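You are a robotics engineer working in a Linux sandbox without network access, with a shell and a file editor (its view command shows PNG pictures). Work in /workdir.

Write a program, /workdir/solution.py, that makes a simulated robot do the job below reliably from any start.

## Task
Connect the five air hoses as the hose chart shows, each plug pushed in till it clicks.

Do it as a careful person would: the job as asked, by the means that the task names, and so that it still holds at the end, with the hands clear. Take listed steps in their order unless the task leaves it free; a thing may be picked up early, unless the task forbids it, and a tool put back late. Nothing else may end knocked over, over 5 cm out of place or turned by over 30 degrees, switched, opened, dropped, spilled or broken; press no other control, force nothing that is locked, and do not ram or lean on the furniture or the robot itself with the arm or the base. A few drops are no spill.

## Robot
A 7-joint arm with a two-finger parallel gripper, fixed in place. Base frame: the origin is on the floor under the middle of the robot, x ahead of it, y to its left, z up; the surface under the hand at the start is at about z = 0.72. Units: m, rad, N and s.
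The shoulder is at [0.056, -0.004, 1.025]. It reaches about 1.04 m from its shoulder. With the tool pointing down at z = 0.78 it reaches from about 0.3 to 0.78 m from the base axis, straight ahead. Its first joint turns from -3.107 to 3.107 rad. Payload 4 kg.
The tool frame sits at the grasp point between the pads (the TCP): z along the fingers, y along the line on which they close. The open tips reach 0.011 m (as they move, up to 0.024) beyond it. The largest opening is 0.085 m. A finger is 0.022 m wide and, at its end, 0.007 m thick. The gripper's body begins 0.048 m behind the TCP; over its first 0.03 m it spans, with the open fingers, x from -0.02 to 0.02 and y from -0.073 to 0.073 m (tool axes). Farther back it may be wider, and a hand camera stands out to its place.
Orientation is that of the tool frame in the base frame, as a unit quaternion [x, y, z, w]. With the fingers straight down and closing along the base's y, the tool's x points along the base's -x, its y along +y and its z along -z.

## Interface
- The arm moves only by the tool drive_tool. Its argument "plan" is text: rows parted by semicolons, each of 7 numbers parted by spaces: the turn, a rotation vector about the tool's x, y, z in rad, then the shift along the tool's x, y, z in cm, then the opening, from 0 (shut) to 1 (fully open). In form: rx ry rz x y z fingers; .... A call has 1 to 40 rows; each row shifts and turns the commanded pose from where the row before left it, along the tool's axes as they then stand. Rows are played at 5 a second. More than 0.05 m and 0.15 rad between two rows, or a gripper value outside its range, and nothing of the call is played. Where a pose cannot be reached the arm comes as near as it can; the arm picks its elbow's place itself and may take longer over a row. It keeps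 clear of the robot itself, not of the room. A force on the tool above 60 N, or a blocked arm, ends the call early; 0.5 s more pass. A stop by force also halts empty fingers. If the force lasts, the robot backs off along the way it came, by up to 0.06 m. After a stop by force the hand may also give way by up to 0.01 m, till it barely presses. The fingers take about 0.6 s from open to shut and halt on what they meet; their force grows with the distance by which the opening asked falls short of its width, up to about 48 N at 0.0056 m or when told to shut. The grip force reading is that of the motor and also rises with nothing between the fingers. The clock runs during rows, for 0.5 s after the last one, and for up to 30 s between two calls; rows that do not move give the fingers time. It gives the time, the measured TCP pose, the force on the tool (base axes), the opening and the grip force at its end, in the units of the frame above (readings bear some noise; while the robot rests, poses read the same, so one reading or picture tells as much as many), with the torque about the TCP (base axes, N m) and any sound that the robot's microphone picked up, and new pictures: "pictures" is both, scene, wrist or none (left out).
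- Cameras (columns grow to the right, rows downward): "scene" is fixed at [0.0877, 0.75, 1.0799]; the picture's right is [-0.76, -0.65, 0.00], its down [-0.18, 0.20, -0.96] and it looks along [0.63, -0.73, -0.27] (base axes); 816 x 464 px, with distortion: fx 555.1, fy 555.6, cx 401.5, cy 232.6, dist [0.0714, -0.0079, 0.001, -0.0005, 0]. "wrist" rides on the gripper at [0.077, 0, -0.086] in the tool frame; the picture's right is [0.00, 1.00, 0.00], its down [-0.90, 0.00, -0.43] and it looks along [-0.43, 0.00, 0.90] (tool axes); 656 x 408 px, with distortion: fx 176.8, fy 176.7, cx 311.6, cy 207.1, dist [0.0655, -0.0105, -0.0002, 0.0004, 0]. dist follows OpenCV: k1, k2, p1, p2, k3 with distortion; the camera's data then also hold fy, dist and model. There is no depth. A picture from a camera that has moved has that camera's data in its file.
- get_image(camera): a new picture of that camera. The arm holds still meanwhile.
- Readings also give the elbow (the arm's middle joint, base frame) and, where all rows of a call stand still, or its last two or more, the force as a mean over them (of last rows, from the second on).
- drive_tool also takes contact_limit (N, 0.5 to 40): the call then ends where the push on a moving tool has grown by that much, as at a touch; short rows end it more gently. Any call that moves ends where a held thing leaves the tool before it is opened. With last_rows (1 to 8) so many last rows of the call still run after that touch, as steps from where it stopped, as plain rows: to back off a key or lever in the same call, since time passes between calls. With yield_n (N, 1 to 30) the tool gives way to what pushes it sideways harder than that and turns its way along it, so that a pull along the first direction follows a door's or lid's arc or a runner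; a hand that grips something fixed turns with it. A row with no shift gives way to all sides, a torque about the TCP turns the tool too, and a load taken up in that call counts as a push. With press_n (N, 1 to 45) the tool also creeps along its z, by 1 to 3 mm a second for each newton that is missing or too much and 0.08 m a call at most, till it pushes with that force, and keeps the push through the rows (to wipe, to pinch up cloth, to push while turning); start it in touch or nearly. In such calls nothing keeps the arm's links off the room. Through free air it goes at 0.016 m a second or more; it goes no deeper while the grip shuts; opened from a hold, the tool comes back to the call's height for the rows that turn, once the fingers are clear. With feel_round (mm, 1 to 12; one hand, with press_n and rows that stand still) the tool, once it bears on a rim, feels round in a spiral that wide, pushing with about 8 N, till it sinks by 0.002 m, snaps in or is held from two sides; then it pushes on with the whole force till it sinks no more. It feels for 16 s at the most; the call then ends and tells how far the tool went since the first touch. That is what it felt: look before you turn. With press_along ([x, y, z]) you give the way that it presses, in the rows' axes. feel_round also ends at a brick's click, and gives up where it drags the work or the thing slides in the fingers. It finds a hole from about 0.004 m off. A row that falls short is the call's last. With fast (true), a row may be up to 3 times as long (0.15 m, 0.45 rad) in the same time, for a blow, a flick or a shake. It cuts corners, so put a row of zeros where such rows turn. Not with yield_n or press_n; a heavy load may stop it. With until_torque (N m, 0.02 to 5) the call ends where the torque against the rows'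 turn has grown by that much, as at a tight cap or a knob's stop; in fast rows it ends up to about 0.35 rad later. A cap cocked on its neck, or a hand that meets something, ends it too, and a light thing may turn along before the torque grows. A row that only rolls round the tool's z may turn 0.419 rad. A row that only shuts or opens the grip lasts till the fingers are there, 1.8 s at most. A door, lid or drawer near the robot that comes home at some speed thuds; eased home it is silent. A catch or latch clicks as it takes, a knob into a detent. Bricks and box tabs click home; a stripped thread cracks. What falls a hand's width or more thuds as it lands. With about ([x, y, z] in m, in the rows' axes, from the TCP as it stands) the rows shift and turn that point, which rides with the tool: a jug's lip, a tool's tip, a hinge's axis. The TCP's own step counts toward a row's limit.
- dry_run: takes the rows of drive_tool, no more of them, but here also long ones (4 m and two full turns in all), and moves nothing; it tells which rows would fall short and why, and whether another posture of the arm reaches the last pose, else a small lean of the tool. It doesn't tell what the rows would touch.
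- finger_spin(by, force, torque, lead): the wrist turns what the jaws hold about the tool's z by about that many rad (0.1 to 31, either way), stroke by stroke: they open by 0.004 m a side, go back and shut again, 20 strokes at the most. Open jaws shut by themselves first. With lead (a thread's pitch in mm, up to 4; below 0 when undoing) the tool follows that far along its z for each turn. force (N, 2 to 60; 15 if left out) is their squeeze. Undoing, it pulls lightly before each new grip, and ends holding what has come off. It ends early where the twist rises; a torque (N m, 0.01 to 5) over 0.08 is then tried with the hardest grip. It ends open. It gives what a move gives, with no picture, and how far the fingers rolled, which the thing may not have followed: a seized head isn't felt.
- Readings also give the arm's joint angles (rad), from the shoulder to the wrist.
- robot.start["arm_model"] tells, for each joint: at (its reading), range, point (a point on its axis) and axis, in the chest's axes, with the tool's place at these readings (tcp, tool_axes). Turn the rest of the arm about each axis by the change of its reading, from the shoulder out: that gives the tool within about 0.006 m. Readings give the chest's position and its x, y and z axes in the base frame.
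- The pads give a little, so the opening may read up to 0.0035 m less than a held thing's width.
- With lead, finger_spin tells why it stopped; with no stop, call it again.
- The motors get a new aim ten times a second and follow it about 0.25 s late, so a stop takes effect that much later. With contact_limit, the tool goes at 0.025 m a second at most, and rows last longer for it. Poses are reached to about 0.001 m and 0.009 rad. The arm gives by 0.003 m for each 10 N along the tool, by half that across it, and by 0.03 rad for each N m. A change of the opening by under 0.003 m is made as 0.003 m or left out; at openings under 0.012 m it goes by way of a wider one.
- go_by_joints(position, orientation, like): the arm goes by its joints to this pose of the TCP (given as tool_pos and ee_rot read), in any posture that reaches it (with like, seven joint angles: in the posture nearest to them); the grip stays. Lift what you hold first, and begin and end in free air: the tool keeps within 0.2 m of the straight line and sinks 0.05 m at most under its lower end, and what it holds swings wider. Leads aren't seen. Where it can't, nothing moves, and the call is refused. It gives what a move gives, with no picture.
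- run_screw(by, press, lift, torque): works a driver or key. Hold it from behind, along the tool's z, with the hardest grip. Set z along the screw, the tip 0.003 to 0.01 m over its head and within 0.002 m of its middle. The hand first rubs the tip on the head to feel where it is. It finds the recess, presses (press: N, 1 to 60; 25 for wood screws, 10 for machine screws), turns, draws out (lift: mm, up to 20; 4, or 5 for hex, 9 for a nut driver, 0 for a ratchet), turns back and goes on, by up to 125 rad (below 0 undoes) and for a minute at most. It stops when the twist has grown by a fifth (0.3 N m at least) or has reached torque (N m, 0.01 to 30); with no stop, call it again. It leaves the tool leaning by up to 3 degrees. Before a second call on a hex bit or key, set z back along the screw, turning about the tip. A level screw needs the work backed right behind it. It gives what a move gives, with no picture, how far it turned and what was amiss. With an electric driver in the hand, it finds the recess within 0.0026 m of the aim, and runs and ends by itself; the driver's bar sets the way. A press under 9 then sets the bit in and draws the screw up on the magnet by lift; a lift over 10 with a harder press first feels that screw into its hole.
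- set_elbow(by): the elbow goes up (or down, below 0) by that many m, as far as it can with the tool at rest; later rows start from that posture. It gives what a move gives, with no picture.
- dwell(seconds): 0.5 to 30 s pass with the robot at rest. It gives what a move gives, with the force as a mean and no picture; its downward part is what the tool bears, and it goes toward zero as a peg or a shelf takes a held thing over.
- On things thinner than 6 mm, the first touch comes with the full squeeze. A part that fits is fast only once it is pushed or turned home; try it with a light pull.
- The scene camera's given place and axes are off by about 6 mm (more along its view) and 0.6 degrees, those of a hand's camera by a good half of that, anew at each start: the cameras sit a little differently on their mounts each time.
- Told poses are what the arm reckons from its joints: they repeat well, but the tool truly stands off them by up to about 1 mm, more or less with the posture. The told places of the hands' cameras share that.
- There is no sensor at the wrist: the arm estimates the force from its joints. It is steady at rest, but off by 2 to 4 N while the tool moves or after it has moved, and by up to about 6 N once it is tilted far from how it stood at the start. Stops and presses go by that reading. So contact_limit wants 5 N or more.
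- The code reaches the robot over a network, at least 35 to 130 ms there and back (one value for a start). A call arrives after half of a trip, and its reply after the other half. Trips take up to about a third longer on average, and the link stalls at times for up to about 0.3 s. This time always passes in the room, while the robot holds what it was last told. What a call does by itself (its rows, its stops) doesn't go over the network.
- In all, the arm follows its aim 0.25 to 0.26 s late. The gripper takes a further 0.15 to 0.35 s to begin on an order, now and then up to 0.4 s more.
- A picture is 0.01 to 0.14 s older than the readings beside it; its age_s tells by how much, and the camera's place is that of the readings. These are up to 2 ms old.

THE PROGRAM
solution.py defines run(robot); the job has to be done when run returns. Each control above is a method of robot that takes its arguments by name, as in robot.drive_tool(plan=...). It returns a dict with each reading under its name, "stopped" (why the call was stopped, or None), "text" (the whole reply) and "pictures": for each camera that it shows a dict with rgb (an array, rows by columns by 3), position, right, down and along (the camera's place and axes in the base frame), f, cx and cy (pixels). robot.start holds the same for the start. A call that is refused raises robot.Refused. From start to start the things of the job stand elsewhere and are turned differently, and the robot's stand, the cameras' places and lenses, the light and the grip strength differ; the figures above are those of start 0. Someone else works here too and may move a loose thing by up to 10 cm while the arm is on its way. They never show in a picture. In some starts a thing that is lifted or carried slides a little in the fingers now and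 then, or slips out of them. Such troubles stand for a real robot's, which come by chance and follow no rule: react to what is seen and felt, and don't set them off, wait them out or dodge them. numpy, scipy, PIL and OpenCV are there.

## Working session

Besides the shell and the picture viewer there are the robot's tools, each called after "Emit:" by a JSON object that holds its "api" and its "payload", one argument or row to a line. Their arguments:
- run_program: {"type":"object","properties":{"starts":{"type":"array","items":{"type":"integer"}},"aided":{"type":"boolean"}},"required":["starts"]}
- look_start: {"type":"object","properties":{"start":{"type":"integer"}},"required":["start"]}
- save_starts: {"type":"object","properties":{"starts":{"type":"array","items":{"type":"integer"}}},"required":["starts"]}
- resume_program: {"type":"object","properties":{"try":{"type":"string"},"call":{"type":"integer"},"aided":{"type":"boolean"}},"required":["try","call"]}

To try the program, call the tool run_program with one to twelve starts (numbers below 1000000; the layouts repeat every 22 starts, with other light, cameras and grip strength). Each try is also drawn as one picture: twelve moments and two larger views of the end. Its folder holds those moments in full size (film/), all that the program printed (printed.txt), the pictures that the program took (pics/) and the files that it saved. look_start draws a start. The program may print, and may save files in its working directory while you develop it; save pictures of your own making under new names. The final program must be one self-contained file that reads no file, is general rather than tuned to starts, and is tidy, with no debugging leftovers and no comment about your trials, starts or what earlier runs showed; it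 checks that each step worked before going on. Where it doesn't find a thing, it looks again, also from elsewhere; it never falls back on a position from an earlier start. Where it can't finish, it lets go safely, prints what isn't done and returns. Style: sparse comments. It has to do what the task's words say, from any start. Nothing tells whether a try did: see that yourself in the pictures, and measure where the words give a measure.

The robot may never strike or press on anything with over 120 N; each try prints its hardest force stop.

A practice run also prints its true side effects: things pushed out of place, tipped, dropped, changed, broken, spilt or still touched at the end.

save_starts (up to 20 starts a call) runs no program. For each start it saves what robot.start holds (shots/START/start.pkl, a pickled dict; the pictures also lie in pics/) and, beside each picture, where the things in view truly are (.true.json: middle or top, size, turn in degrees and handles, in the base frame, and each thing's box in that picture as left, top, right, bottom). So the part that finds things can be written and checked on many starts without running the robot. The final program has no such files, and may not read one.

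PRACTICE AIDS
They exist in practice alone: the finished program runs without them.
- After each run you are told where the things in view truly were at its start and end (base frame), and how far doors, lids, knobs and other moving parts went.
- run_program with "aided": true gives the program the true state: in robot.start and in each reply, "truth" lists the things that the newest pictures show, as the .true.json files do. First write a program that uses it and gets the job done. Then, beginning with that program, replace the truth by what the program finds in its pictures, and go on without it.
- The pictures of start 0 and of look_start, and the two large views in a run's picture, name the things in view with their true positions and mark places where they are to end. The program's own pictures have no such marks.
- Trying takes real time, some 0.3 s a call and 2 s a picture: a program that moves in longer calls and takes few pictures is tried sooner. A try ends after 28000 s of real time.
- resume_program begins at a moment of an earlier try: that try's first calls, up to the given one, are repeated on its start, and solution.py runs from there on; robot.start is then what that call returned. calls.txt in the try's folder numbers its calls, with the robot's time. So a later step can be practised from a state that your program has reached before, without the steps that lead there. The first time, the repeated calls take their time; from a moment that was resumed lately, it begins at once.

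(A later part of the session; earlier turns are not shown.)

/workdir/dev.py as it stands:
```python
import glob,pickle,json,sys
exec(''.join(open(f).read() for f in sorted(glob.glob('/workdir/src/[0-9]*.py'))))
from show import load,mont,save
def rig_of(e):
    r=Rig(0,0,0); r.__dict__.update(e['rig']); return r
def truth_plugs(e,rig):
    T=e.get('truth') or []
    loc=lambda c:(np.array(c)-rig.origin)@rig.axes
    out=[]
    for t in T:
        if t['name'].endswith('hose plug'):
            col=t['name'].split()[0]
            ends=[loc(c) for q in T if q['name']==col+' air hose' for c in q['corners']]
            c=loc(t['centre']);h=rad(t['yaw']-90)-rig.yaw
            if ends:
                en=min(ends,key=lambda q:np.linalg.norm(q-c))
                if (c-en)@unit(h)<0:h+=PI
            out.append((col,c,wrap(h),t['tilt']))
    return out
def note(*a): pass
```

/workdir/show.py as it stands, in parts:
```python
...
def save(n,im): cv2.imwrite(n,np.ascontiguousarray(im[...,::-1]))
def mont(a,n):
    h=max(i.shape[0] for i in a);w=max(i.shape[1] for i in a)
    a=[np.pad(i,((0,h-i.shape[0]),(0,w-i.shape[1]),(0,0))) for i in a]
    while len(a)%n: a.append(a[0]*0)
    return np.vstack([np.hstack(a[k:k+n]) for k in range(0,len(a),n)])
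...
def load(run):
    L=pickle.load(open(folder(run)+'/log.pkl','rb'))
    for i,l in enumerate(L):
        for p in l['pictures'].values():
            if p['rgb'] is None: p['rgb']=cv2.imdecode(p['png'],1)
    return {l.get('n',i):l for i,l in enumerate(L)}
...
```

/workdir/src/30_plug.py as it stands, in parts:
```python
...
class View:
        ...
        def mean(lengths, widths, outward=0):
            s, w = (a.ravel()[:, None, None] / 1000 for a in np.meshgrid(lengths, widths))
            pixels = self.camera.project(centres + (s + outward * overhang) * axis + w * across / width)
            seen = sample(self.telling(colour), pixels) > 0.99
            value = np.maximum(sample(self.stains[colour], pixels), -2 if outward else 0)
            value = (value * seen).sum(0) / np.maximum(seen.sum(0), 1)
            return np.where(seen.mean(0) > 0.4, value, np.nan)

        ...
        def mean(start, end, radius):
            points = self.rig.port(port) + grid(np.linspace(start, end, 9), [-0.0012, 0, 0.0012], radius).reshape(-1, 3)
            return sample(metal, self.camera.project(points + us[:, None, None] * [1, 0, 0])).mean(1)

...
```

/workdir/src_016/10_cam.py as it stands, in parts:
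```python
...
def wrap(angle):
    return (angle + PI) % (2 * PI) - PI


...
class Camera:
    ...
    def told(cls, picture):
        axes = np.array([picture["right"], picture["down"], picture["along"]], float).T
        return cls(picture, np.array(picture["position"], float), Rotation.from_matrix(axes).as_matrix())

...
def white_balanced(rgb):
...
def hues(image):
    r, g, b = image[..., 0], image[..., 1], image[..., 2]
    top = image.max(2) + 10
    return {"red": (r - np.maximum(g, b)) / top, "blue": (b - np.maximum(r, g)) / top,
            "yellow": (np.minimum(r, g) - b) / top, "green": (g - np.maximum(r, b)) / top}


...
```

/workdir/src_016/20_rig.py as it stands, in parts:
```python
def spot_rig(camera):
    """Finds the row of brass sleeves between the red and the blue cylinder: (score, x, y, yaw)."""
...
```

Emit:
{"api": "run_program", "payload": {
  "starts": [226,230,240,221,225,241,222,229,239,232,233,237]
}}

```text
start 226: the program ran to its end; ended at 735 s after 292 calls; force stops 0; side effects: none; picture: runs/022_start226/film.png
truly, at the start (base frame, m): black air hose middle [0.532, 0.24, 0.727]; black hose plug middle [0.408, 0.299, 0.728], turned -120.0 degrees; black hose plug middle [0.665, 0.203, 0.728], turned 80.0 degrees; yellow air hose middle [0.452, 0.159, 0.724]; yellow hose plug middle [0.305, 0.145, 0.727], turned -85.0 degrees; yellow hose plug middle [0.6, 0.173, 0.727], turned 95.0 degrees; red air hose middle [0.455, 0.247, 0.724]; red hose plug middle [0.308, 0.225, 0.727], turned -81.0 degrees; red hose plug middle [0.602, 0.269, 0.727], turned 98.0 degrees; green air hose middle [0.465, -0.439, 0.727]; green hose plug middle [0.336, -0.491, 0.728], turned -68.0 degrees; green hose plug middle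 [0.593, -0.386, 0.728], turned 112.0 degrees; blue air hose middle [0.476, -0.446, 0.724]; blue hose plug middle [0.34, -0.417, 0.727], turned -101.0 degrees; blue hose plug middle [0.612, -0.471, 0.727], turned 79.0 degrees; hose chart middle [0.656, -0.136, 0.853], turned -87.0 degrees
truly, at the end (base frame, m): black air hose middle [0.351, -0.093, 0.763]; black hose plug middle [0.422, -0.158, 0.76], turned -91.0 degrees; black hose plug middle [0.422, -0.032, 0.76], turned 89.0 degrees; yellow air hose middle [0.356, 0.011, 0.752]; yellow hose plug middle [0.421, 0.1, 0.76], turned 91.0 degrees; yellow hose plug middle [0.421, -0.085, 0.76], turned 88.0 degrees; red air hose middle [0.35, -0.036, 0.758]; red hose plug middle [0.422, -0.122, 0.76], turned 89.0 degrees; red hose plug middle [0.422, 0.04, 0.76], turned 91.0 degrees; green air hose middle [0.346, -0.239, 0.764]; green hose plug middle [0.422, -0.283, 0.76], turned -90.0 degrees; green hose plug middle [0.422, -0.194, 0.76], turned -90.0 degrees; blue air hose middle [0.349, -0.284, 0.757]; blue hose plug middle [0.422, -0.347, 0.76], turned 90.0 degrees; blue hose plug middle [0.422, -0.23, 0.76], turned 90.0 degrees; hose chart middle [0.656, -0.136, 0.853], turned -87.0 degrees
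truly, parts that move: card tray right inner wall turns from 90 (shut) to 0 (open) degrees: 0 at the start, 0 to 0 on the way, 0 at the end

start 230: the program ran to its end; ended at 773 s after 305 calls; force stops 0; side effects: none; picture: runs/022_start230/film.png
truly, at the start (base frame, m): black air hose middle [0.432, 0.319, 0.724]; black hose plug middle [0.293, 0.324, 0.727], turned -92.0 degrees; black hose plug middle [0.57, 0.315, 0.727], turned 88.0 degrees; yellow air hose middle [0.553, 0.242, 0.724]; yellow hose plug middle [0.415, 0.189, 0.727], turned -70.0 degrees; yellow hose plug middle [0.692, 0.294, 0.727], turned 110.0 degrees; red air hose middle [0.579, 0.206, 0.728]; red hose plug middle [0.436, 0.249, 0.728], turned 73.0 degrees; red hose plug middle [0.723, 0.168, 0.727], turned -106.0 degrees; green air hose middle [0.508, -0.461, 0.724]; green hose plug middle [0.369, -0.46, 0.727], turned -90.0 degrees; green hose plug middle [0.646, -0.461, 0.727], turned 90.0 degrees; blue air hose middle [0.454, -0.391, 0.724]; blue hose plug middle [0.315, -0.393, 0.727], turned -89.0 degrees; blue hose plug middle [0.592, -0.386, 0.727], turned 91.0 degrees
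truly, at the end (base frame, m): black air hose middle [0.35, -0.042, 0.757]; black hose plug middle [0.422, -0.108, 0.76], turned 90.0 degrees; black hose plug middle [0.422, 0.018, 0.76], turned 91.0 degrees; yellow air hose middle [0.357, 0.06, 0.761]; yellow hose plug middle [0.422, 0.15, 0.76], turned 91.0 degrees; yellow hose plug middle [0.422, -0.036, 0.76], turned 88.0 degrees; red air hose middle [0.349, 0.01, 0.757]; red hose plug middle [0.422, 0.09, 0.76], turned -90.0 degrees; red hose plug middle [0.421, -0.071, 0.76], turned 88.0 degrees; green air hose middle [0.347, -0.18, 0.757]; green hose plug middle [0.422, -0.233, 0.76], turned 90.0 degrees; green hose plug middle [0.422, -0.144, 0.76], turned 91.0 degrees; blue air hose middle [0.349, -0.234, 0.756]; blue hose plug middle [0.422, -0.297, 0.76], turned 90.0 degrees; blue hose plug middle [0.422, -0.18, 0.76], turned 89.0 degrees
truly, parts that move: card tray right inner wall turns from 90 (shut) to 0 (open) degrees: 0 at the start, 0 to 0 on the way, 0 at the end; card tray right wall top turns from 90 (shut) to 0 (open) degrees: 0 at the start, 0 to 0 on the way, 0 at the end; card tray right outer wall turns from 90 (shut) to 0 (open) degrees: 0 at the start, 0 to 0 on the way, 0 at the end; card tray right front ear turns from 90 (shut) to 0 (open) degrees: 0 at the start, 0 to 0 on the way, 0 at the end

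start 240: the program ran to its end; ended at 760 s after 304 calls; force stops 0; side effects: none; picture: runs/022_start240/film.png
truly, at the start (base frame, m): black air hose middle [0.507, 0.413, 0.724]; black hose plug middle [0.369, 0.427, 0.727], turned -95.0 degrees; black hose plug middle [0.645, 0.402, 0.727], turned 85.0 degrees; yellow air hose middle [0.491, 0.28, 0.724]; yellow hose plug middle [0.346, 0.312, 0.727], turned -102.0 degrees; yellow hose plug middle [0.634, 0.24, 0.727], turned 73.0 degrees; red air hose middle [0.52, 0.366, 0.724]; red hose plug middle [0.371, 0.372, 0.727], turned -92.0 degrees; red hose plug middle [0.668, 0.361, 0.727], turned 88.0 degrees; green air hose middle [0.487, -0.343, 0.724]; green hose plug middle [0.349, -0.344, 0.727], turned -90.0 degrees; green hose plug middle [0.626, -0.342, 0.727], turned 90.0 degrees; blue air hose middle [0.435, -0.184, 0.724]; blue hose plug middle [0.299, -0.214, 0.727], turned -73.0 degrees; blue hose plug middle [0.572, -0.174, 0.727], turned 89.0 degrees
truly, at the end (base frame, m): black air hose middle [0.35, 0.059, 0.762]; black hose plug middle [0.422, 0.118, 0.76], turned 91.0 degrees; black hose plug middle [0.422, -0.008, 0.76], turned 89.0 degrees; yellow air hose middle [0.357, 0.161, 0.752]; yellow hose plug middle [0.422, 0.25, 0.76], turned 91.0 degrees; yellow hose plug middle [0.422, 0.065, 0.76], turned 88.0 degrees; red air hose middle [0.35, 0.113, 0.757]; red hose plug middle [0.422, 0.19, 0.76], turned 91.0 degrees; red hose plug middle [0.422, 0.028, 0.76], turned 89.0 degrees; green air hose middle [0.346, -0.082, 0.757]; green hose plug middle [0.421, -0.133, 0.76], turned 90.0 degrees; green hose plug middle [0.422, -0.044, 0.76], turned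 91.0 degrees; blue air hose middle [0.349, -0.135, 0.758]; blue hose plug middle [0.422, -0.197, 0.76], turned 90.0 degrees; blue hose plug middle [0.422, -0.08, 0.76], turned 88.0 degrees
truly, parts that move: card tray right inner wall turns from 90 (shut) to 0 (open) degrees: 0 at the start, 0 to 0 on the way, 0 at the end; card tray right wall top turns from 90 (shut) to 0 (open) degrees: 0 at the start, 0 to 0 on the way, 0 at the end

start 221: the program ran to its end; ended at 719 s after 291 calls; force stops 0; side effects: none; picture: runs/022_start221/film.png
truly, at the start (base frame, m): black air hose middle [0.113, 0.637, 0.724]; black hose plug middle [0.016, 0.538, 0.727], turned -44.0 degrees; black hose plug middle [0.206, 0.739, 0.727], turned 137.0 degrees; yellow air hose middle [0.225, 0.601, 0.73]; yellow hose plug middle [0.122, 0.494, 0.728], turned -59.0 degrees; yellow hose plug middle [0.32, 0.716, 0.728], turned 146.0 degrees; red air hose middle [0.134, 0.507, 0.727]; red hose plug middle [0.206, 0.379, 0.728], turned -162.0 degrees; red hose plug middle [0.031, 0.611, 0.728], turned 47.0 degrees; green air hose middle [0.735, 0.177, 0.724]; green hose plug middle [0.643, 0.073, 0.727], turned -42.0 degrees; green hose plug middle [0.826, 0.281, 0.727], turned 139.0 degrees; blue air hose middle [0.69, 0.117, 0.729]; blue hose plug middle [0.57, 0.047, 0.727], turned 122.0 degrees; blue hose plug middle [0.81, 0.186, 0.727], turned -62.0 degrees
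truly, at the end (base frame, m): black air hose middle [0.311, 0.323, 0.763]; black hose plug middle [0.321, 0.416, 0.76], turned 136.0 degrees; black hose plug middle [0.41, 0.328, 0.76], turned 134.0 degrees; yellow air hose middle [0.246, 0.4, 0.755]; yellow hose plug middle [0.228, 0.51, 0.76], turned 137.0 degrees; yellow hose plug middle [0.359, 0.379, 0.76], turned 133.0 degrees; red air hose middle [0.273, 0.362, 0.757]; red hose plug middle [0.384, 0.353, 0.76], turned 134.0 degrees; red hose plug middle [0.27, 0.468, 0.76], turned 136.0 degrees; green air hose middle [0.408, 0.223, 0.76]; green hose plug middle [0.499, 0.24, 0.76], turned 135.0 degrees; green hose plug middle [0.436, 0.303, 0.76], turned 135.0 degrees; blue air hose middle [0.451, 0.182, 0.76]; blue hose plug middle [0.544, 0.195, 0.76], turned -46.0 degrees; blue hose plug middle [0.461, 0.277, 0.76], turned -44.0 degrees
truly, parts that move: card tray right inner wall turns from 90 (shut) to 0 (open) degrees: 0 at the start, 0 to 0 on the way, 0 at the end; card tray right wall top turns from 90 (shut) to 0 (open) degrees: 0 at the start, 0 to 0 on the way, 0 at the end; card tray right front ear turns from 90 (shut) to 0 (open) degrees: 0 at the start, 0 to 0 on the way, 0 at the end

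start 225: the program ran to its end; ended at 716 s after 291 calls; force stops 0; side effects: none; picture: runs/022_start225/film.png
truly, at the start (base frame, m): black air hose middle [0.217, 0.573, 0.724]; black hose plug middle [0.118, 0.476, 0.727], turned -46.0 degrees; black hose plug middle [0.315, 0.671, 0.727], turned 133.0 degrees; yellow air hose middle [0.252, 0.448, 0.725]; yellow hose plug middle [0.13, 0.363, 0.727], turned -53.0 degrees; yellow hose plug middle [0.378, 0.526, 0.728], turned 120.0 degrees; red air hose middle [0.244, 0.48, 0.726]; red hose plug middle [0.21, 0.336, 0.728], turned 168.0 degrees; red hose plug middle [0.287, 0.623, 0.728], turned -19.0 degrees; green air hose middle [0.744, 0.015, 0.724]; green hose plug middle [0.655, -0.091, 0.727], turned -40.0 degrees; green hose plug middle [0.833, 0.121, 0.727], turned 140.0 degrees; blue air hose middle [0.737, 0.102, 0.724]; blue hose plug middle [0.652, -0.008, 0.727], turned -37.0 degrees; hose chart middle [0.621, 0.365, 0.853], turned -48.0 degrees
truly, at the end (base frame, m): black air hose middle [0.346, 0.22, 0.762]; black hose plug middle [0.446, 0.222, 0.76], turned 134.0 degrees; black hose plug middle [0.357, 0.311, 0.76], turned 136.0 degrees; yellow air hose middle [0.281, 0.296, 0.756]; yellow hose plug middle [0.264, 0.404, 0.76], turned 136.0 degrees; yellow hose plug middle [0.395, 0.273, 0.76], turned 134.0 degrees; red air hose middle [0.315, 0.251, 0.758]; red hose plug middle [0.42, 0.248, 0.76], turned -46.0 degrees; red hose plug middle [0.306, 0.362, 0.76], turned -44.0 degrees; green air hose middle [0.443, 0.118, 0.756]; green hose plug middle [0.534, 0.134, 0.76], turned 135.0 degrees; green hose plug middle [0.471, 0.197, 0.76], turned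 135.0 degrees; blue air hose middle [0.483, 0.081, 0.757]; blue hose plug middle [0.579, 0.089, 0.76], turned 134.0 degrees; blue hose plug middle [0.496, 0.171, 0.76], turned 134.0 degrees; hose chart middle [0.621, 0.365, 0.853], turned -48.0 degrees
truly, parts that move: card tray right inner wall turns from 90 (shut) to 0 (open) degrees: 0 at the start, 0 to 0 on the way, 0 at the end; card tray right wall top turns from 90 (shut) to 0 (open) degrees: 0 at the start, 0 to 0 on the way, 0 at the end; card tray right front ear turns from 90 (shut) to 0 (open) degrees: 0 at the start, 0 to 0 on the way, 0 at the end; card tray right back ear turns from 90 (shut) to 0 (open) degrees: 0 at the start, 0 to 0 on the way, 0 at the end

start 241: the program ran to its end; ended at 737 s after 293 calls; force stops 0; side effects: none; picture: runs/022_start241/film.png
truly, at the start (base frame, m): black air hose middle [0.697, 0.419, 0.724]; black hose plug middle [0.579, 0.49, 0.727], turned -125.0 degrees; black hose plug middle [0.825, 0.368, 0.727], turned 71.0 degrees; yellow air hose middle [0.643, 0.411, 0.727]; yellow hose plug middle [0.504, 0.358, 0.728], turned -68.0 degrees; yellow hose plug middle [0.784, 0.457, 0.727], turned 108.0 degrees; red air hose middle [0.595, 0.327, 0.724]; red hose plug middle [0.447, 0.324, 0.727], turned -89.0 degrees; red hose plug middle [0.744, 0.33, 0.727], turned 91.0 degrees; green air hose middle [0.597, -0.324, 0.724]; green hose plug middle [0.459, -0.318, 0.727], turned -93.0 degrees; green hose plug middle [0.736, -0.33, 0.727], turned 87.0 degrees; blue air hose middle [0.575, -0.169, 0.724]; blue hose plug middle [0.441, -0.132, 0.727], turned -105.0 degrees; blue hose plug middle [0.709, -0.203, 0.727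], turned 75.0 degrees
truly, at the end (base frame, m): black air hose middle [0.5, 0.109, 0.763]; black hose plug middle [0.572, 0.168, 0.76], turned 91.0 degrees; black hose plug middle [0.572, 0.042, 0.76], turned 90.0 degrees; yellow air hose middle [0.506, 0.209, 0.754]; yellow hose plug middle [0.571, 0.3, 0.76], turned 91.0 degrees; yellow hose plug middle [0.572, 0.114, 0.76], turned 90.0 degrees; red air hose middle [0.5, 0.161, 0.756]; red hose plug middle [0.572, 0.24, 0.76], turned 91.0 degrees; red hose plug middle [0.572, 0.078, 0.76], turned 89.0 degrees; green air hose middle [0.496, -0.031, 0.756]; green hose plug middle [0.571, -0.083, 0.76], turned 90.0 degrees; green hose plug middle [0.572, 0.006, 0.76], turned 90.0 degrees; blue air hose middle [0.499, -0.084, 0.757]; blue hose plug middle [0.571, -0.147, 0.76], turned 89.0 degrees; blue hose plug middle [0.572, -0.03, 0.76], turned 89.0 degrees
truly, parts that move: card tray right inner wall turns from 90 (shut) to 0 (open) degrees: 0 at the start, 0 to 0 on the way, 0 at the end; card tray right wall top turns from 90 (shut) to 0 (open) degrees: 0 at the start, 0 to 0 on the way, 0 at the end

start 222: the program ran to its end; ended at 737 s after 293 calls; force stops 0; side effects: none; picture: runs/022_start222/film.png
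truly, at the start (base frame, m): black air hose middle [0.58, 0.456, 0.724]; black hose plug middle [0.441, 0.457, 0.727], turned -90.0 degrees; black hose plug middle [0.718, 0.456, 0.727], turned 90.0 degrees; yellow air hose middle [0.587, 0.319, 0.725]; yellow hose plug middle [0.442, 0.288, 0.727], turned -79.0 degrees; yellow hose plug middle [0.732, 0.351, 0.733], turned 103.0 degrees; red air hose middle [0.683, 0.358, 0.724]; red hose plug middle [0.54, 0.396, 0.727], turned -108.0 degrees; green air hose middle [0.695, -0.269, 0.724]; green hose plug middle [0.561, -0.302, 0.727], turned -76.0 degrees; green hose plug middle [0.829, -0.235, 0.727], turned 104.0 degrees; blue air hose middle [0.577, -0.242, 0.724]; blue hose plug middle [0.438, -0.239, 0.727], turned -91.0 degrees; blue hose plug middle [0.715, -0.243, 0.727], turned 89.0 degrees; hose chart middle [0.802, 0.074, 0.853], turned -84.0 degrees
truly, at the end (base frame, m): black air hose middle [0.499, 0.109, 0.763]; black hose plug middle [0.572, 0.168, 0.76], turned 91.0 degrees; black hose plug middle [0.571, 0.042, 0.76], turned 89.0 degrees; yellow air hose middle [0.507, 0.211, 0.752]; yellow hose plug middle [0.572, 0.3, 0.76], turned 91.0 degrees; yellow hose plug middle [0.572, 0.115, 0.76], turned 88.0 degrees; red air hose middle [0.499, 0.164, 0.757]; red hose plug middle [0.572, 0.24, 0.76], turned 91.0 degrees; red hose plug middle [0.572, 0.079, 0.76], turned 88.0 degrees; green air hose middle [0.496, -0.031, 0.757]; green hose plug middle [0.571, -0.083, 0.76], turned 90.0 degrees; green hose plug middle [0.572, 0.006, 0.76], turned 90.0 degrees; blue air hose middle [0.498, -0.085, 0.757]; blue hose plug middle [0.572, -0.147, 0.76], turned 90.0 degrees; blue hose plug middle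 [0.571, -0.03, 0.76], turned 89.0 degrees; hose chart middle [0.802, 0.074, 0.853], turned -84.0 degrees
truly, parts that move: card tray right inner wall turns from 90 (shut) to 0 (open) degrees: 0 at the start, 0 to 0 on the way, 0 at the end; card tray right wall top turns from 90 (shut) to 0 (open) degrees: 0 at the start, 0 to 0 on the way, 0 at the end; card tray right front ear turns from 90 (shut) to 0 (open) degrees: 0 at the start, 0 to 0 on the way, 0 at the end; card tray right outer wall turns from 90 (shut) to 0 (open) degrees: 0 at the start, 0 to 0 on the way, 0 at the end

start 229: the program ran to its end; ended at 741 s after 292 calls; force stops 0; side effects: none; picture: runs/022_start229/film.png
truly, at the start (base frame, m): black air hose middle [0.136, 0.596, 0.724]; black hose plug middle [0.035, 0.501, 0.727], turned -46.0 degrees; black hose plug middle [0.236, 0.692, 0.727], turned 134.0 degrees; yellow air hose middle [0.243, 0.517, 0.724]; yellow hose plug middle [0.128, 0.424, 0.727], turned -52.0 degrees; red air hose middle [0.223, 0.575, 0.724]; red hose plug middle [0.102, 0.489, 0.727], turned -55.0 degrees; green air hose middle [0.784, 0.167, 0.724]; green hose plug middle [0.711, 0.048, 0.727], turned -31.0 degrees; green hose plug middle [0.855, 0.285, 0.727], turned 149.0 degrees; blue air hose middle [0.645, 0.175, 0.724]; blue hose plug middle [0.522, 0.111, 0.727], turned -62.0 degrees; blue hose plug middle [0.767, 0.241, 0.727], turned 118.0 degrees
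truly, at the end (base frame, m): black air hose middle [0.346, 0.291, 0.762]; black hose plug middle [0.446, 0.293, 0.76], turned 134.0 degrees; black hose plug middle [0.356, 0.382, 0.76], turned 135.0 degrees; yellow air hose middle [0.28, 0.366, 0.752]; yellow hose plug middle [0.263, 0.475, 0.76], turned 136.0 degrees; yellow hose plug middle [0.394, 0.344, 0.76], turned 133.0 degrees; red air hose middle [0.307, 0.331, 0.756]; red hose plug middle [0.305, 0.432, 0.76], turned 136.0 degrees; red hose plug middle [0.42, 0.318, 0.76], turned 134.0 degrees; green air hose middle [0.444, 0.188, 0.756]; green hose plug middle [0.534, 0.205, 0.76], turned 135.0 degrees; green hose plug middle [0.471, 0.267, 0.76], turned 135.0 degrees; blue air hose middle [0.483, 0.152, 0.757]; blue hose plug middle [0.579, 0.159, 0.76], turned 135.0 degrees; blue hose plug middle [0.496, 0.241, 0.76], turned 135.0 degrees; hose chart middle [0.613, 0.495, 0.853], turned -44.0 degrees
truly, parts that move: card tray right inner wall turns from 90 (shut) to 0 (open) degrees: 0 at the start, 0 to 0 on the way, 0 at the end; card tray right wall top turns from 90 (shut) to 0 (open) degrees: 0 at the start, 0 to 0 on the way, 0 at the end; card tray right front ear turns from 90 (shut) to 0 (open) degrees: 0 at the start, 0 to 0 on the way, 0 at the end

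start 239: the program ran to its end; ended at 733 s after 291 calls; force stops 0; side effects: none; picture: runs/022_start239/film.png
truly, at the start (base frame, m): black air hose middle [0.294, 0.662, 0.724]; black hose plug middle [0.189, 0.572, 0.727], turned -49.0 degrees; black hose plug middle [0.397, 0.754, 0.727], turned 131.0 degrees; yellow air hose middle [0.382, 0.592, 0.724]; yellow hose plug middle [0.281, 0.483, 0.727], turned -43.0 degrees; yellow hose plug middle [0.484, 0.7, 0.727], turned 137.0 degrees; red air hose middle [0.421, 0.687, 0.724]; red hose plug middle [0.318, 0.58, 0.727], turned -44.0 degrees; red hose plug middle [0.524, 0.795, 0.727], turned 136.0 degrees; green air hose middle [0.802, 0.12, 0.724]; green hose plug middle [0.708, 0.019, 0.727], turned -43.0 degrees; green hose plug middle [0.896, 0.222, 0.727], turned 137.0 degrees; blue air hose middle [0.704, 0.18, 0.724]; blue hose plug middle [0.581, 0.115, 0.727], turned -62.0 degrees; blue hose plug middle [0.825, 0.246, 0.727], turned 118.0 degrees
truly, at the end (base frame, m): black air hose middle [0.452, 0.326, 0.76]; black hose plug middle [0.551, 0.328, 0.76], turned 134.0 degrees; black hose plug middle [0.463, 0.417, 0.76], turned 135.0 degrees; yellow air hose middle [0.387, 0.401, 0.751]; yellow hose plug middle [0.369, 0.51, 0.76], turned 136.0 degrees; yellow hose plug middle [0.501, 0.379, 0.76], turned 134.0 degrees; red air hose middle [0.415, 0.364, 0.755]; red hose plug middle [0.526, 0.354, 0.76], turned 134.0 degrees; red hose plug middle [0.412, 0.468, 0.76], turned 136.0 degrees; green air hose middle [0.55, 0.222, 0.757]; green hose plug middle [0.64, 0.239, 0.76], turned 135.0 degrees; green hose plug middle [0.577, 0.302, 0.76], turned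 136.0 degrees; blue air hose middle [0.589, 0.188, 0.756]; blue hose plug middle [0.685, 0.195, 0.76], turned 134.0 degrees; blue hose plug middle [0.603, 0.277, 0.76], turned 135.0 degrees
truly, parts that move: card tray right inner wall turns from 90 (shut) to 0 (open) degrees: 0 at the start, 0 to 0 on the way, 0 at the end

start 232: the program ran to its end; ended at 725 s after 294 calls; force stops 0; side effects: none; picture: runs/022_start232/film.png
truly, at the start (base frame, m): black air hose middle [0.215, 0.628, 0.724]; black hose plug middle [0.098, 0.552, 0.727], turned -57.0 degrees; black hose plug middle [0.33, 0.705, 0.727], turned 123.0 degrees; yellow air hose middle [0.203, 0.518, 0.724]; yellow hose plug middle [0.103, 0.408, 0.727], turned -42.0 degrees; yellow hose plug middle [0.303, 0.627, 0.727], turned 138.0 degrees; red air hose middle [0.155, 0.556, 0.724]; red hose plug middle [0.038, 0.465, 0.727], turned -52.0 degrees; red hose plug middle [0.273, 0.647, 0.727], turned 128.0 degrees; green air hose middle [0.675, 0.119, 0.727]; green hose plug middle [0.541, 0.081, 0.728], turned -73.0 degrees; green hose plug middle [0.808, 0.16, 0.728], turned 109.0 degrees; blue air hose middle [0.621, 0.058, 0.724]; blue hose plug middle [0.556, -0.064, 0.727], turned -28.0 degrees; blue hose plug middle [0.683, 0.182, 0.727], turned 152.0 degrees
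truly, at the end (base frame, m): black air hose middle [0.311, 0.256, 0.762]; black hose plug middle [0.41, 0.258, 0.76], turned 134.0 degrees; black hose plug middle [0.321, 0.347, 0.76], turned 135.0 degrees; yellow air hose middle [0.246, 0.331, 0.752]; yellow hose plug middle [0.228, 0.44, 0.76], turned 136.0 degrees; yellow hose plug middle [0.359, 0.309, 0.76], turned 134.0 degrees; red air hose middle [0.272, 0.294, 0.757]; red hose plug middle [0.271, 0.397, 0.76], turned 136.0 degrees; red hose plug middle [0.384, 0.282, 0.76], turned 134.0 degrees; green air hose middle [0.408, 0.156, 0.753]; green hose plug middle [0.499, 0.169, 0.76], turned 134.0 degrees; green hose plug middle [0.436, 0.232, 0.76], turned -18.0 degrees; blue air hose middle [0.447, 0.117, 0.763]; blue hose plug middle [0.544, 0.124, 0.76], turned 134.0 degrees; blue hose plug middle [0.461, 0.206, 0.76], turned 136.0 degrees
truly, parts that move: card tray right inner wall turns from 90 (shut) to 0 (open) degrees: 0 at the start, 0 to 0 on the way, 0 at the end; card tray right wall top turns from 90 (shut) to 0 (open) degrees: 0 at the start, 0 to 0 on the way, 0 at the end; card tray right outer wall turns from 90 (shut) to 0 (open) degrees: 0 at the start, 0 to 0 on the way, 0 at the end; card tray right front ear turns from 90 (shut) to 0 (open) degrees: 0 at the start, 0 to 0 on the way, 0 at the end; card tray right back ear turns from 90 (shut) to 0 (open) degrees: 0 at the start, 0 to 0 on the way, 0 at the end

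start 233: the program ran to its end; ended at 769 s after 304 calls; force stops 0; side effects: none; picture: runs/022_start233/film.png
truly, at the start (base frame, m): black air hose middle [0.259, 0.583, 0.727]; black hose plug middle [0.129, 0.535, 0.727], turned -72.0 degrees; black hose plug middle [0.382, 0.647, 0.728], turned 120.0 degrees; yellow air hose middle [0.363, 0.555, 0.724]; yellow hose plug middle [0.251, 0.459, 0.727], turned -52.0 degrees; yellow hose plug middle [0.47, 0.659, 0.727], turned 137.0 degrees; red air hose middle [0.229, 0.553, 0.724]; red hose plug middle [0.149, 0.428, 0.727], turned -34.0 degrees; red hose plug middle [0.311, 0.676, 0.727], turned 144.0 degrees; green air hose middle [0.741, 0.053, 0.724]; green hose plug middle [0.643, -0.045, 0.727], turned -45.0 degrees; green hose plug middle [0.838, 0.151, 0.727], turned 135.0 degrees; blue air hose middle [0.739, 0.114, 0.724]; blue hose plug middle [0.638, 0.018, 0.727], turned -46.0 degrees; blue hose plug middle [0.837, 0.211, 0.727], turned 134.0 degrees; hose chart middle [0.613, 0.377, 0.853], turned -41.0 degrees
truly, at the end (base frame, m): black air hose middle [0.349, 0.217, 0.758]; black hose plug middle [0.445, 0.223, 0.76], turned -47.0 degrees; black hose plug middle [0.357, 0.311, 0.76], turned 137.0 degrees; yellow air hose middle [0.282, 0.295, 0.764]; yellow hose plug middle [0.263, 0.404, 0.76], turned 136.0 degrees; yellow hose plug middle [0.395, 0.273, 0.76], turned 134.0 degrees; red air hose middle [0.309, 0.257, 0.753]; red hose plug middle [0.42, 0.248, 0.76], turned 134.0 degrees; red hose plug middle [0.305, 0.361, 0.76], turned 135.0 degrees; green air hose middle [0.443, 0.117, 0.756]; green hose plug middle [0.534, 0.134, 0.76], turned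 135.0 degrees; green hose plug middle [0.471, 0.197, 0.76], turned 135.0 degrees; blue air hose middle [0.483, 0.081, 0.757]; blue hose plug middle [0.579, 0.089, 0.76], turned 134.0 degrees; blue hose plug middle [0.497, 0.171, 0.76], turned 134.0 degrees; hose chart middle [0.613, 0.377, 0.853], turned -41.0 degrees
truly, parts that move: card tray right inner wall turns from 90 (shut) to 0 (open) degrees: 0 at the start, 0 to 0 on the way, 0 at the end; card tray right wall top turns from 90 (shut) to 0 (open) degrees: 0 at the start, 0 to 0 on the way, 0 at the end

start 237: the program ran to its end; ended at 759 s after 305 calls; force stops 0; side effects: none; picture: runs/022_start237/film.png
truly, at the start (base frame, m): black air hose middle [0.218, 0.604, 0.726]; black hose plug middle [0.112, 0.516, 0.728], turned -56.0 degrees; black hose plug middle [0.31, 0.707, 0.727], turned 142.0 degrees; yellow air hose middle [0.165, 0.547, 0.726]; yellow hose plug middle [0.045, 0.46, 0.727], turned -51.0 degrees; yellow hose plug middle [0.291, 0.626, 0.728], turned 122.0 degrees; red air hose middle [0.115, 0.584, 0.724]; red hose plug middle [0.001, 0.489, 0.727], turned -50.0 degrees; red hose plug middle [0.229, 0.68, 0.727], turned 130.0 degrees; green air hose middle [0.652, 0.195, 0.732]; green hose plug middle [0.525, 0.14, 0.727], turned 110.0 degrees; green hose plug middle [0.779, 0.251, 0.727], turned -62.0 degrees; blue air hose middle [0.581, 0.101, 0.724]; blue hose plug middle [0.491, -0.004, 0.727], turned -42.0 degrees; blue hose plug middle [0.663, 0.213, 0.727], turned 144.0 degrees; hose chart middle [0.535, 0.538, 0.853], turned -27.0 degrees
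truly, at the end (base frame, m): black air hose middle [0.283, 0.282, 0.763]; black hose plug middle [0.285, 0.381, 0.76], turned -45.0 degrees; black hose plug middle [0.375, 0.293, 0.76], turned -45.0 degrees; yellow air hose middle [0.209, 0.365, 0.757]; yellow hose plug middle [0.193, 0.475, 0.76], turned 136.0 degrees; yellow hose plug middle [0.323, 0.344, 0.76], turned 134.0 degrees; red air hose middle [0.239, 0.325, 0.755]; red hose plug middle [0.235, 0.433, 0.76], turned 136.0 degrees; red hose plug middle [0.348, 0.318, 0.76], turned 135.0 degrees; green air hose middle [0.374, 0.19, 0.757]; green hose plug middle [0.463, 0.205, 0.76], turned -45.0 degrees; green hose plug middle [0.4, 0.268, 0.76], turned 136.0 degrees; blue air hose middle [0.412, 0.152, 0.76]; blue hose plug middle [0.509, 0.16, 0.76], turned 134.0 degrees; blue hose plug middle [0.426, 0.242, 0.76], turned 137.0 degrees; hose chart middle [0.535, 0.538, 0.853], turned -27.0 degrees
truly, parts that move: card tray right inner wall turns from 90 (shut) to 0 (open) degrees: 0 at the start, 0 to 0 on the way, 0 at the end; card tray right wall top turns from 90 (shut) to 0 (open) degrees: 0 at the start, 0 to 0 on the way, 0 at the end
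```

```bash
cd /workdir; for d in runs/019_* runs/02[012]_*; do echo -n "$(basename $d | sed 's/.*start//'):$(grep -c 'heard.*snap' $d/trace.txt)/$(grep -c 'INSERT [a-z]* [A-Z0-9]* True' $d/trace.txt) "; done; echo; cat runs/019_*/trace.txt runs/02[012]_*/trace.txt | grep "  push " | awk '{print $2,$4,$8}' | python3 -c "
import sys,numpy as np
R=[l.split() for l in sys.stdin]; F=np.array([float(r[1]) for r in R if r[0]=='True']); print(len(R),'pushes; no click',sum(r[0]!='True' for r in R),'F pct',np.percentile(F,[5,50,95,100]),'stalls',np.bincount([int(r[2]) for r in R]))"
n=$(grep "survey/look_down" runs/022_start232/trace.txt | sed -n 4p | cut -d' ' -f1); python3 show.py 22.232 1 w$n
```

```text
110:10/10 111:10/10 112:10/10 114:10/10 116:10/10 121:10/10 135:10/10 137:10/10 139:10/10 140:10/10 141:10/10 142:10/10 144:10/10 145:10/10 146:10/10 147:10/10 148:10/10 149:10/10 150:10/10 151:10/10 152:10/10 153:10/10 157:10/10 163:10/10 221:10/10 222:10/10 225:10/10 226:10/10 229:10/10 230:10/10 232:10/10 233:10/10 237:10/10 239:10/10 240:10/10 241:10/10 
361 pushes; no click 1 F pct [12. 17. 21. 24.] stalls [360   0   0   0   0   1]
```

View /workdir/v/a.png

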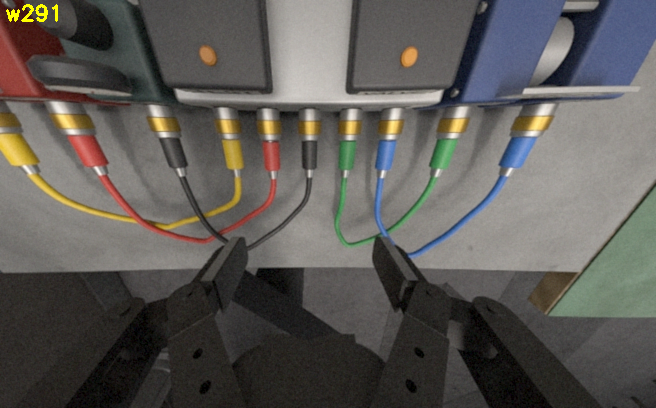

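Emit:
{"api": "save_starts", "payload": {
  "starts": [1001,1002,1003,1004,1005,1006,1007,1008,1009,1010,1011,1012,1013,1014,1015,1016,1017,1018,1019,1020]
}}

```text
shots/1001: start.pkl, pics/000_scene.true.json, pics/000_wrist.true.json
shots/1002: start.pkl, pics/000_scene.true.json, pics/000_wrist.true.json
shots/1003: start.pkl, pics/000_scene.true.json, pics/000_wrist.true.json
shots/1004: start.pkl, pics/000_scene.true.json, pics/000_wrist.true.json
shots/1005: start.pkl, pics/000_scene.true.json, pics/000_wrist.true.json
shots/1006: start.pkl, pics/000_scene.true.json, pics/000_wrist.true.json
shots/1007: start.pkl, pics/000_scene.true.json, pics/000_wrist.true.json
shots/1008: start.pkl, pics/000_scene.true.json, pics/000_wrist.true.json
shots/1009: start.pkl, pics/000_scene.true.json, pics/000_wrist.true.json
shots/1010: start.pkl, pics/000_scene.true.json, pics/000_wrist.true.json
shots/1011: start.pkl, pics/000_scene.true.json, pics/000_wrist.true.json
shots/1012: start.pkl, pics/000_scene.true.json, pics/000_wrist.true.json
shots/1013: start.pkl, pics/000_scene.true.json, pics/000_wrist.true.json
shots/1014: start.pkl, pics/000_scene.true.json, pics/000_wrist.true.json
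shots/1015: start.pkl, pics/000_scene.true.json, pics/000_wrist.true.json
shots/1016: start.pkl, pics/000_scene.true.json, pics/000_wrist.true.json
shots/1017: start.pkl, pics/000_scene.true.json, pics/000_wrist.true.json
shots/1018: start.pkl, pics/000_scene.true.json, pics/000_wrist.true.json
shots/1019: start.pkl, pics/000_scene.true.json, pics/000_wrist.true.json
shots/1020: start.pkl, pics/000_scene.true.json, pics/000_wrist.true.json
```

Emit:
{"api": "save_starts", "payload": {
  "starts": [1021,1022,1023,1024,1025,1026,1027,1028,1029,1030,1031,1032,1033,1034,1035,1036,1037,1038,1039,1040]
}}

```text
shots/1021: start.pkl, pics/000_scene.true.json, pics/000_wrist.true.json
shots/1022: start.pkl, pics/000_scene.true.json, pics/000_wrist.true.json
shots/1023: start.pkl, pics/000_scene.true.json, pics/000_wrist.true.json
shots/1024: start.pkl, pics/000_scene.true.json, pics/000_wrist.true.json
shots/1025: start.pkl, pics/000_scene.true.json, pics/000_wrist.true.json
shots/1026: start.pkl, pics/000_scene.true.json, pics/000_wrist.true.json
shots/1027: start.pkl, pics/000_scene.true.json, pics/000_wrist.true.json
shots/1028: start.pkl, pics/000_scene.true.json, pics/000_wrist.true.json
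shots/1029: start.pkl, pics/000_scene.true.json, pics/000_wrist.true.json
shots/1030: start.pkl, pics/000_scene.true.json, pics/000_wrist.true.json
shots/1031: start.pkl, pics/000_scene.true.json, pics/000_wrist.true.json
shots/1032: start.pkl, pics/000_scene.true.json, pics/000_wrist.true.json
shots/1033: start.pkl, pics/000_scene.true.json, pics/000_wrist.true.json
shots/1034: start.pkl, pics/000_scene.true.json, pics/000_wrist.true.json
shots/1035: start.pkl, pics/000_scene.true.json, pics/000_wrist.true.json
shots/1036: start.pkl, pics/000_scene.true.json, pics/000_wrist.true.json
shots/1037: start.pkl, pics/000_scene.true.json, pics/000_wrist.true.json
shots/1038: start.pkl, pics/000_scene.true.json, pics/000_wrist.true.json
shots/1039: start.pkl, pics/000_scene.true.json, pics/000_wrist.true.json
shots/1040: start.pkl, pics/000_scene.true.json, pics/000_wrist.true.json
```

Emit:
{"api": "save_starts", "payload": {
  "starts": [1041,1042,1043,1044,1045,1046,1047,1048,1049,1050,1051,1052,1053,1054,1055,1056,1057,1058,1059,1060]
}}

```text
shots/1041: start.pkl, pics/000_scene.true.json, pics/000_wrist.true.json
shots/1042: start.pkl, pics/000_scene.true.json, pics/000_wrist.true.json
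shots/1043: start.pkl, pics/000_scene.true.json, pics/000_wrist.true.json
shots/1044: start.pkl, pics/000_scene.true.json, pics/000_wrist.true.json
shots/1045: start.pkl, pics/000_scene.true.json, pics/000_wrist.true.json
shots/1046: start.pkl, pics/000_scene.true.json, pics/000_wrist.true.json
shots/1047: start.pkl, pics/000_scene.true.json, pics/000_wrist.true.json
shots/1048: start.pkl, pics/000_scene.true.json, pics/000_wrist.true.json
shots/1049: start.pkl, pics/000_scene.true.json, pics/000_wrist.true.json
shots/1050: start.pkl, pics/000_scene.true.json, pics/000_wrist.true.json
shots/1051: start.pkl, pics/000_scene.true.json, pics/000_wrist.true.json
shots/1052: start.pkl, pics/000_scene.true.json, pics/000_wrist.true.json
shots/1053: start.pkl, pics/000_scene.true.json, pics/000_wrist.true.json
shots/1054: start.pkl, pics/000_scene.true.json, pics/000_wrist.true.json
shots/1055: start.pkl, pics/000_scene.true.json, pics/000_wrist.true.json
shots/1056: start.pkl, pics/000_scene.true.json, pics/000_wrist.true.json
shots/1057: start.pkl, pics/000_scene.true.json, pics/000_wrist.true.json
shots/1058: start.pkl, pics/000_scene.true.json, pics/000_wrist.true.json
shots/1059: start.pkl, pics/000_scene.true.json, pics/000_wrist.true.json
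shots/1060: start.pkl, pics/000_scene.true.json, pics/000_wrist.true.json
```

Emit:
{"api": "save_starts", "payload": {
  "starts": [1061,1062,1063,1064,1065,1066,1067,1068,1069,1070,1071,1072,1073,1074,1075,1076,1077,1078,1079,1080]
}}

```text
shots/1061: start.pkl, pics/000_scene.true.json, pics/000_wrist.true.json
shots/1062: start.pkl, pics/000_scene.true.json, pics/000_wrist.true.json
shots/1063: start.pkl, pics/000_scene.true.json, pics/000_wrist.true.json
shots/1064: start.pkl, pics/000_scene.true.json, pics/000_wrist.true.json
shots/1065: start.pkl, pics/000_scene.true.json, pics/000_wrist.true.json
shots/1066: start.pkl, pics/000_scene.true.json, pics/000_wrist.true.json
shots/1067: start.pkl, pics/000_scene.true.json, pics/000_wrist.true.json
shots/1068: start.pkl, pics/000_scene.true.json, pics/000_wrist.true.json
shots/1069: start.pkl, pics/000_scene.true.json, pics/000_wrist.true.json
shots/1070: start.pkl, pics/000_scene.true.json, pics/000_wrist.true.json
shots/1071: start.pkl, pics/000_scene.true.json, pics/000_wrist.true.json
shots/1072: start.pkl, pics/000_scene.true.json, pics/000_wrist.true.json
shots/1073: start.pkl, pics/000_scene.true.json, pics/000_wrist.true.json
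shots/1074: start.pkl, pics/000_scene.true.json, pics/000_wrist.true.json
shots/1075: start.pkl, pics/000_scene.true.json, pics/000_wrist.true.json
shots/1076: start.pkl, pics/000_scene.true.json, pics/000_wrist.true.json
shots/1077: start.pkl, pics/000_scene.true.json, pics/000_wrist.true.json
shots/1078: start.pkl, pics/000_scene.true.json, pics/000_wrist.true.json
shots/1079: start.pkl, pics/000_scene.true.json, pics/000_wrist.true.json
shots/1080: start.pkl, pics/000_scene.true.json, pics/000_wrist.true.json
```

```bash
cd /workdir; cat > t32.py <<'E'
exec(open('dev.py').read())
from multiprocessing import Pool
def job(n):
    s=pickle.load(open(f'shots/{n}/start.pkl','rb')); p=s['pictures']['wrist']; rgb=p['rgb']
    sc=spot_rig(Camera.told(p)); wb=white_balanced(rgb); cast=np.log(wb[100,100]/(rgb[100,100].astype(float)+4))
    g=rgb.mean(2); noise=np.median(np.abs(g-cv2.GaussianBlur(g,(0,0),1.5)))/np.median(g)
    lg=np.log(g+10); sharp=np.percentile(np.abs(cv2.Laplacian(cv2.GaussianBlur(lg,(0,0),0.6),-1)),99.5)/np.percentile(np.abs(cv2.Laplacian(cv2.GaussianBlur(lg,(0,0),2),-1)),99.5)
    h=hues(wb); q=s['joint angles']; b=np.arctan2(s['tool_pos'][1],s['tool_pos'][0])
    return dict(n=n,spot=sc[0],x=sc[1],y=sc[2],yaw=sc[3],bright=np.percentile(g,80),cr=cast[0],cb=cast[2],noise=noise,sharp=sharp,green=np.percentile(h['green'],99.9),red=np.percentile(h['red'],99.8),q2=q[1],q1b=abs(wrap(q[0]-b)),q3=abs(q[2]),q6=q[5],q7=q[6],z=s['tool_pos'][2],f=p['f'])
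if __name__=='__main__':
    R=Pool(2).map(job,range(1001,1081)); pickle.dump(R,open('ext.pkl','wb'))
    for k in 'spot bright cr cb noise sharp red q2 q1b q3 q6 z f'.split():
        r=sorted(R,key=lambda r:r[k]); f=lambda r:'%d:%.3g'%(r['n'],r[k])
        print(k,' '.join(map(f,r[:4])),'| %.3g |'%r[40][k],' '.join(map(f,r[-4:])))
    for L in range(22):
        P=np.array([(r['x'],r['y'],r['yaw']) for r in R if r['n']%22==L])
        if (np.ptp(P,axis=0)>[0.02,0.02,0.06]).any(): print('layout',L,P.round(3))
E
python3 t32.py
```

```text
spot 1028:0.643 1051:0.709 1026:0.778 1075:1.06 | 2.48 | 1076:3.09 1022:3.13 1054:3.19 1038:3.2
bright 1079:75.3 1061:78.7 1037:81.7 1053:81.7 | 98 | 1040:124 1005:125 1046:125 1001:138
cr 1070:-0.103 1001:-0.087 1029:-0.077 1010:-0.0728 | -0.0093 | 1003:0.0572 1032:0.0715 1028:0.0849 1025:0.091
cb 1003:-0.0704 1032:-0.052 1058:-0.048 1071:-0.0445 | 0.0107 | 1027:0.08 1010:0.0965 1067:0.0979 1041:0.107
noise 1006:0.00835 1045:0.00871 1033:0.00875 1066:0.00924 | 0.0142 | 1069:0.0289 1017:0.0289 1053:0.0295 1056:0.0329
sharp 1037:3.05 1045:3.08 1064:3.14 1030:3.23 | 5.02 | 1016:7.8 1056:8.21 1075:8.55 1054:8.94
red 1009:0.308 1026:0.311 1036:0.398 1042:0.401 | 0.537 | 1025:0.611 1069:0.613 1007:0.617 1050:0.619
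q2 1065:-0.742 1046:0.129 1009:0.162 1029:0.166 | 0.344 | 1028:0.625 1018:0.644 1075:0.648 1033:0.726
q1b 1038:0.00854 1004:0.015 1006:0.0284 1052:0.0395 | 0.125 | 1064:0.932 1058:0.941 1020:0.948 1065:2.22
q3 1037:0 1042:0 1045:0.002 1060:0.002 | 0.166 | 1018:1.57 1064:1.59 1058:1.62 1020:1.65
q6 1063:1.19 1047:1.2 1035:1.21 1015:1.22 | 1.36 | 1020:1.63 1018:1.67 1001:1.68 1065:1.78
z 1008:0.997 1033:0.998 1014:0.999 1047:1 | 1.04 | 1065:1.1 1027:1.1 1080:1.1 1001:1.1
f 1001:177 1002:177 1003:177 1004:177 | 177 | 1077:177 1078:177 1079:177 1080:177
layout 14 [[0.353 0.406 0.785]
 [0.379 0.442 0.524]
 [0.356 0.412 0.785]
 [0.35  0.415 0.785]]
layout 16 [[ 0.381  0.302  0.794]
 [ 0.471  0.475 -0.471]
 [ 0.382  0.3    0.75 ]
 [ 0.383  0.304  0.785]]
layout 17 [[0.384 0.3   0.777]
 [0.386 0.305 0.803]
 [0.382 0.384 0.463]
 [0.38  0.304 0.785]]
layout 19 [[0.567 0.343 0.759]
 [0.56  0.334 0.785]
 [0.564 0.338 0.794]
 [0.563 0.32  0.768]]
```

```bash
cd /workdir; python3 - <<'E'
import pickle,numpy as np,cv2
from show import mont,save
R=pickle.load(open('ext.pkl','rb')); R.sort(key=lambda r:r['spot'])
for r in R[:12]: print(r['n'],r['n']%22,*['%.3f'%r[k] for k in('spot','x','y','yaw','cr','cb')])
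out=[]
for n in (1028,1051,1026,1075,1009,1079):
    im=pickle.load(open(f'shots/{n}/start.pkl','rb'))['pictures']['wrist']['rgb'][:300].copy(); cv2.putText(im,str(n),(5,25),0,0.8,(255,255,0),2); out.append(im)
save('v/a.png',mont(out,2))
E
```

```text
1028 16 0.643 0.471 0.475 -0.471 0.085 -0.018
1051 17 0.709 0.382 0.384 0.463 0.014 0.054
1026 14 0.778 0.379 0.442 0.524 0.000 0.021
1075 19 1.057 0.563 0.320 0.768 -0.021 -0.023
1006 16 1.216 0.381 0.302 0.794 -0.015 -0.038
1009 19 1.430 0.567 0.343 0.759 -0.059 0.063
1053 19 1.461 0.564 0.338 0.794 -0.015 0.000
1061 5 1.463 0.446 0.235 0.785 -0.033 0.017
1042 8 1.618 0.586 0.041 -0.009 0.037 -0.027
1040 6 1.631 0.435 -0.157 0.000 0.014 0.046
1037 3 1.637 0.431 0.403 0.785 0.039 -0.039
1047 13 1.694 0.459 0.228 0.777 -0.032 0.048
```

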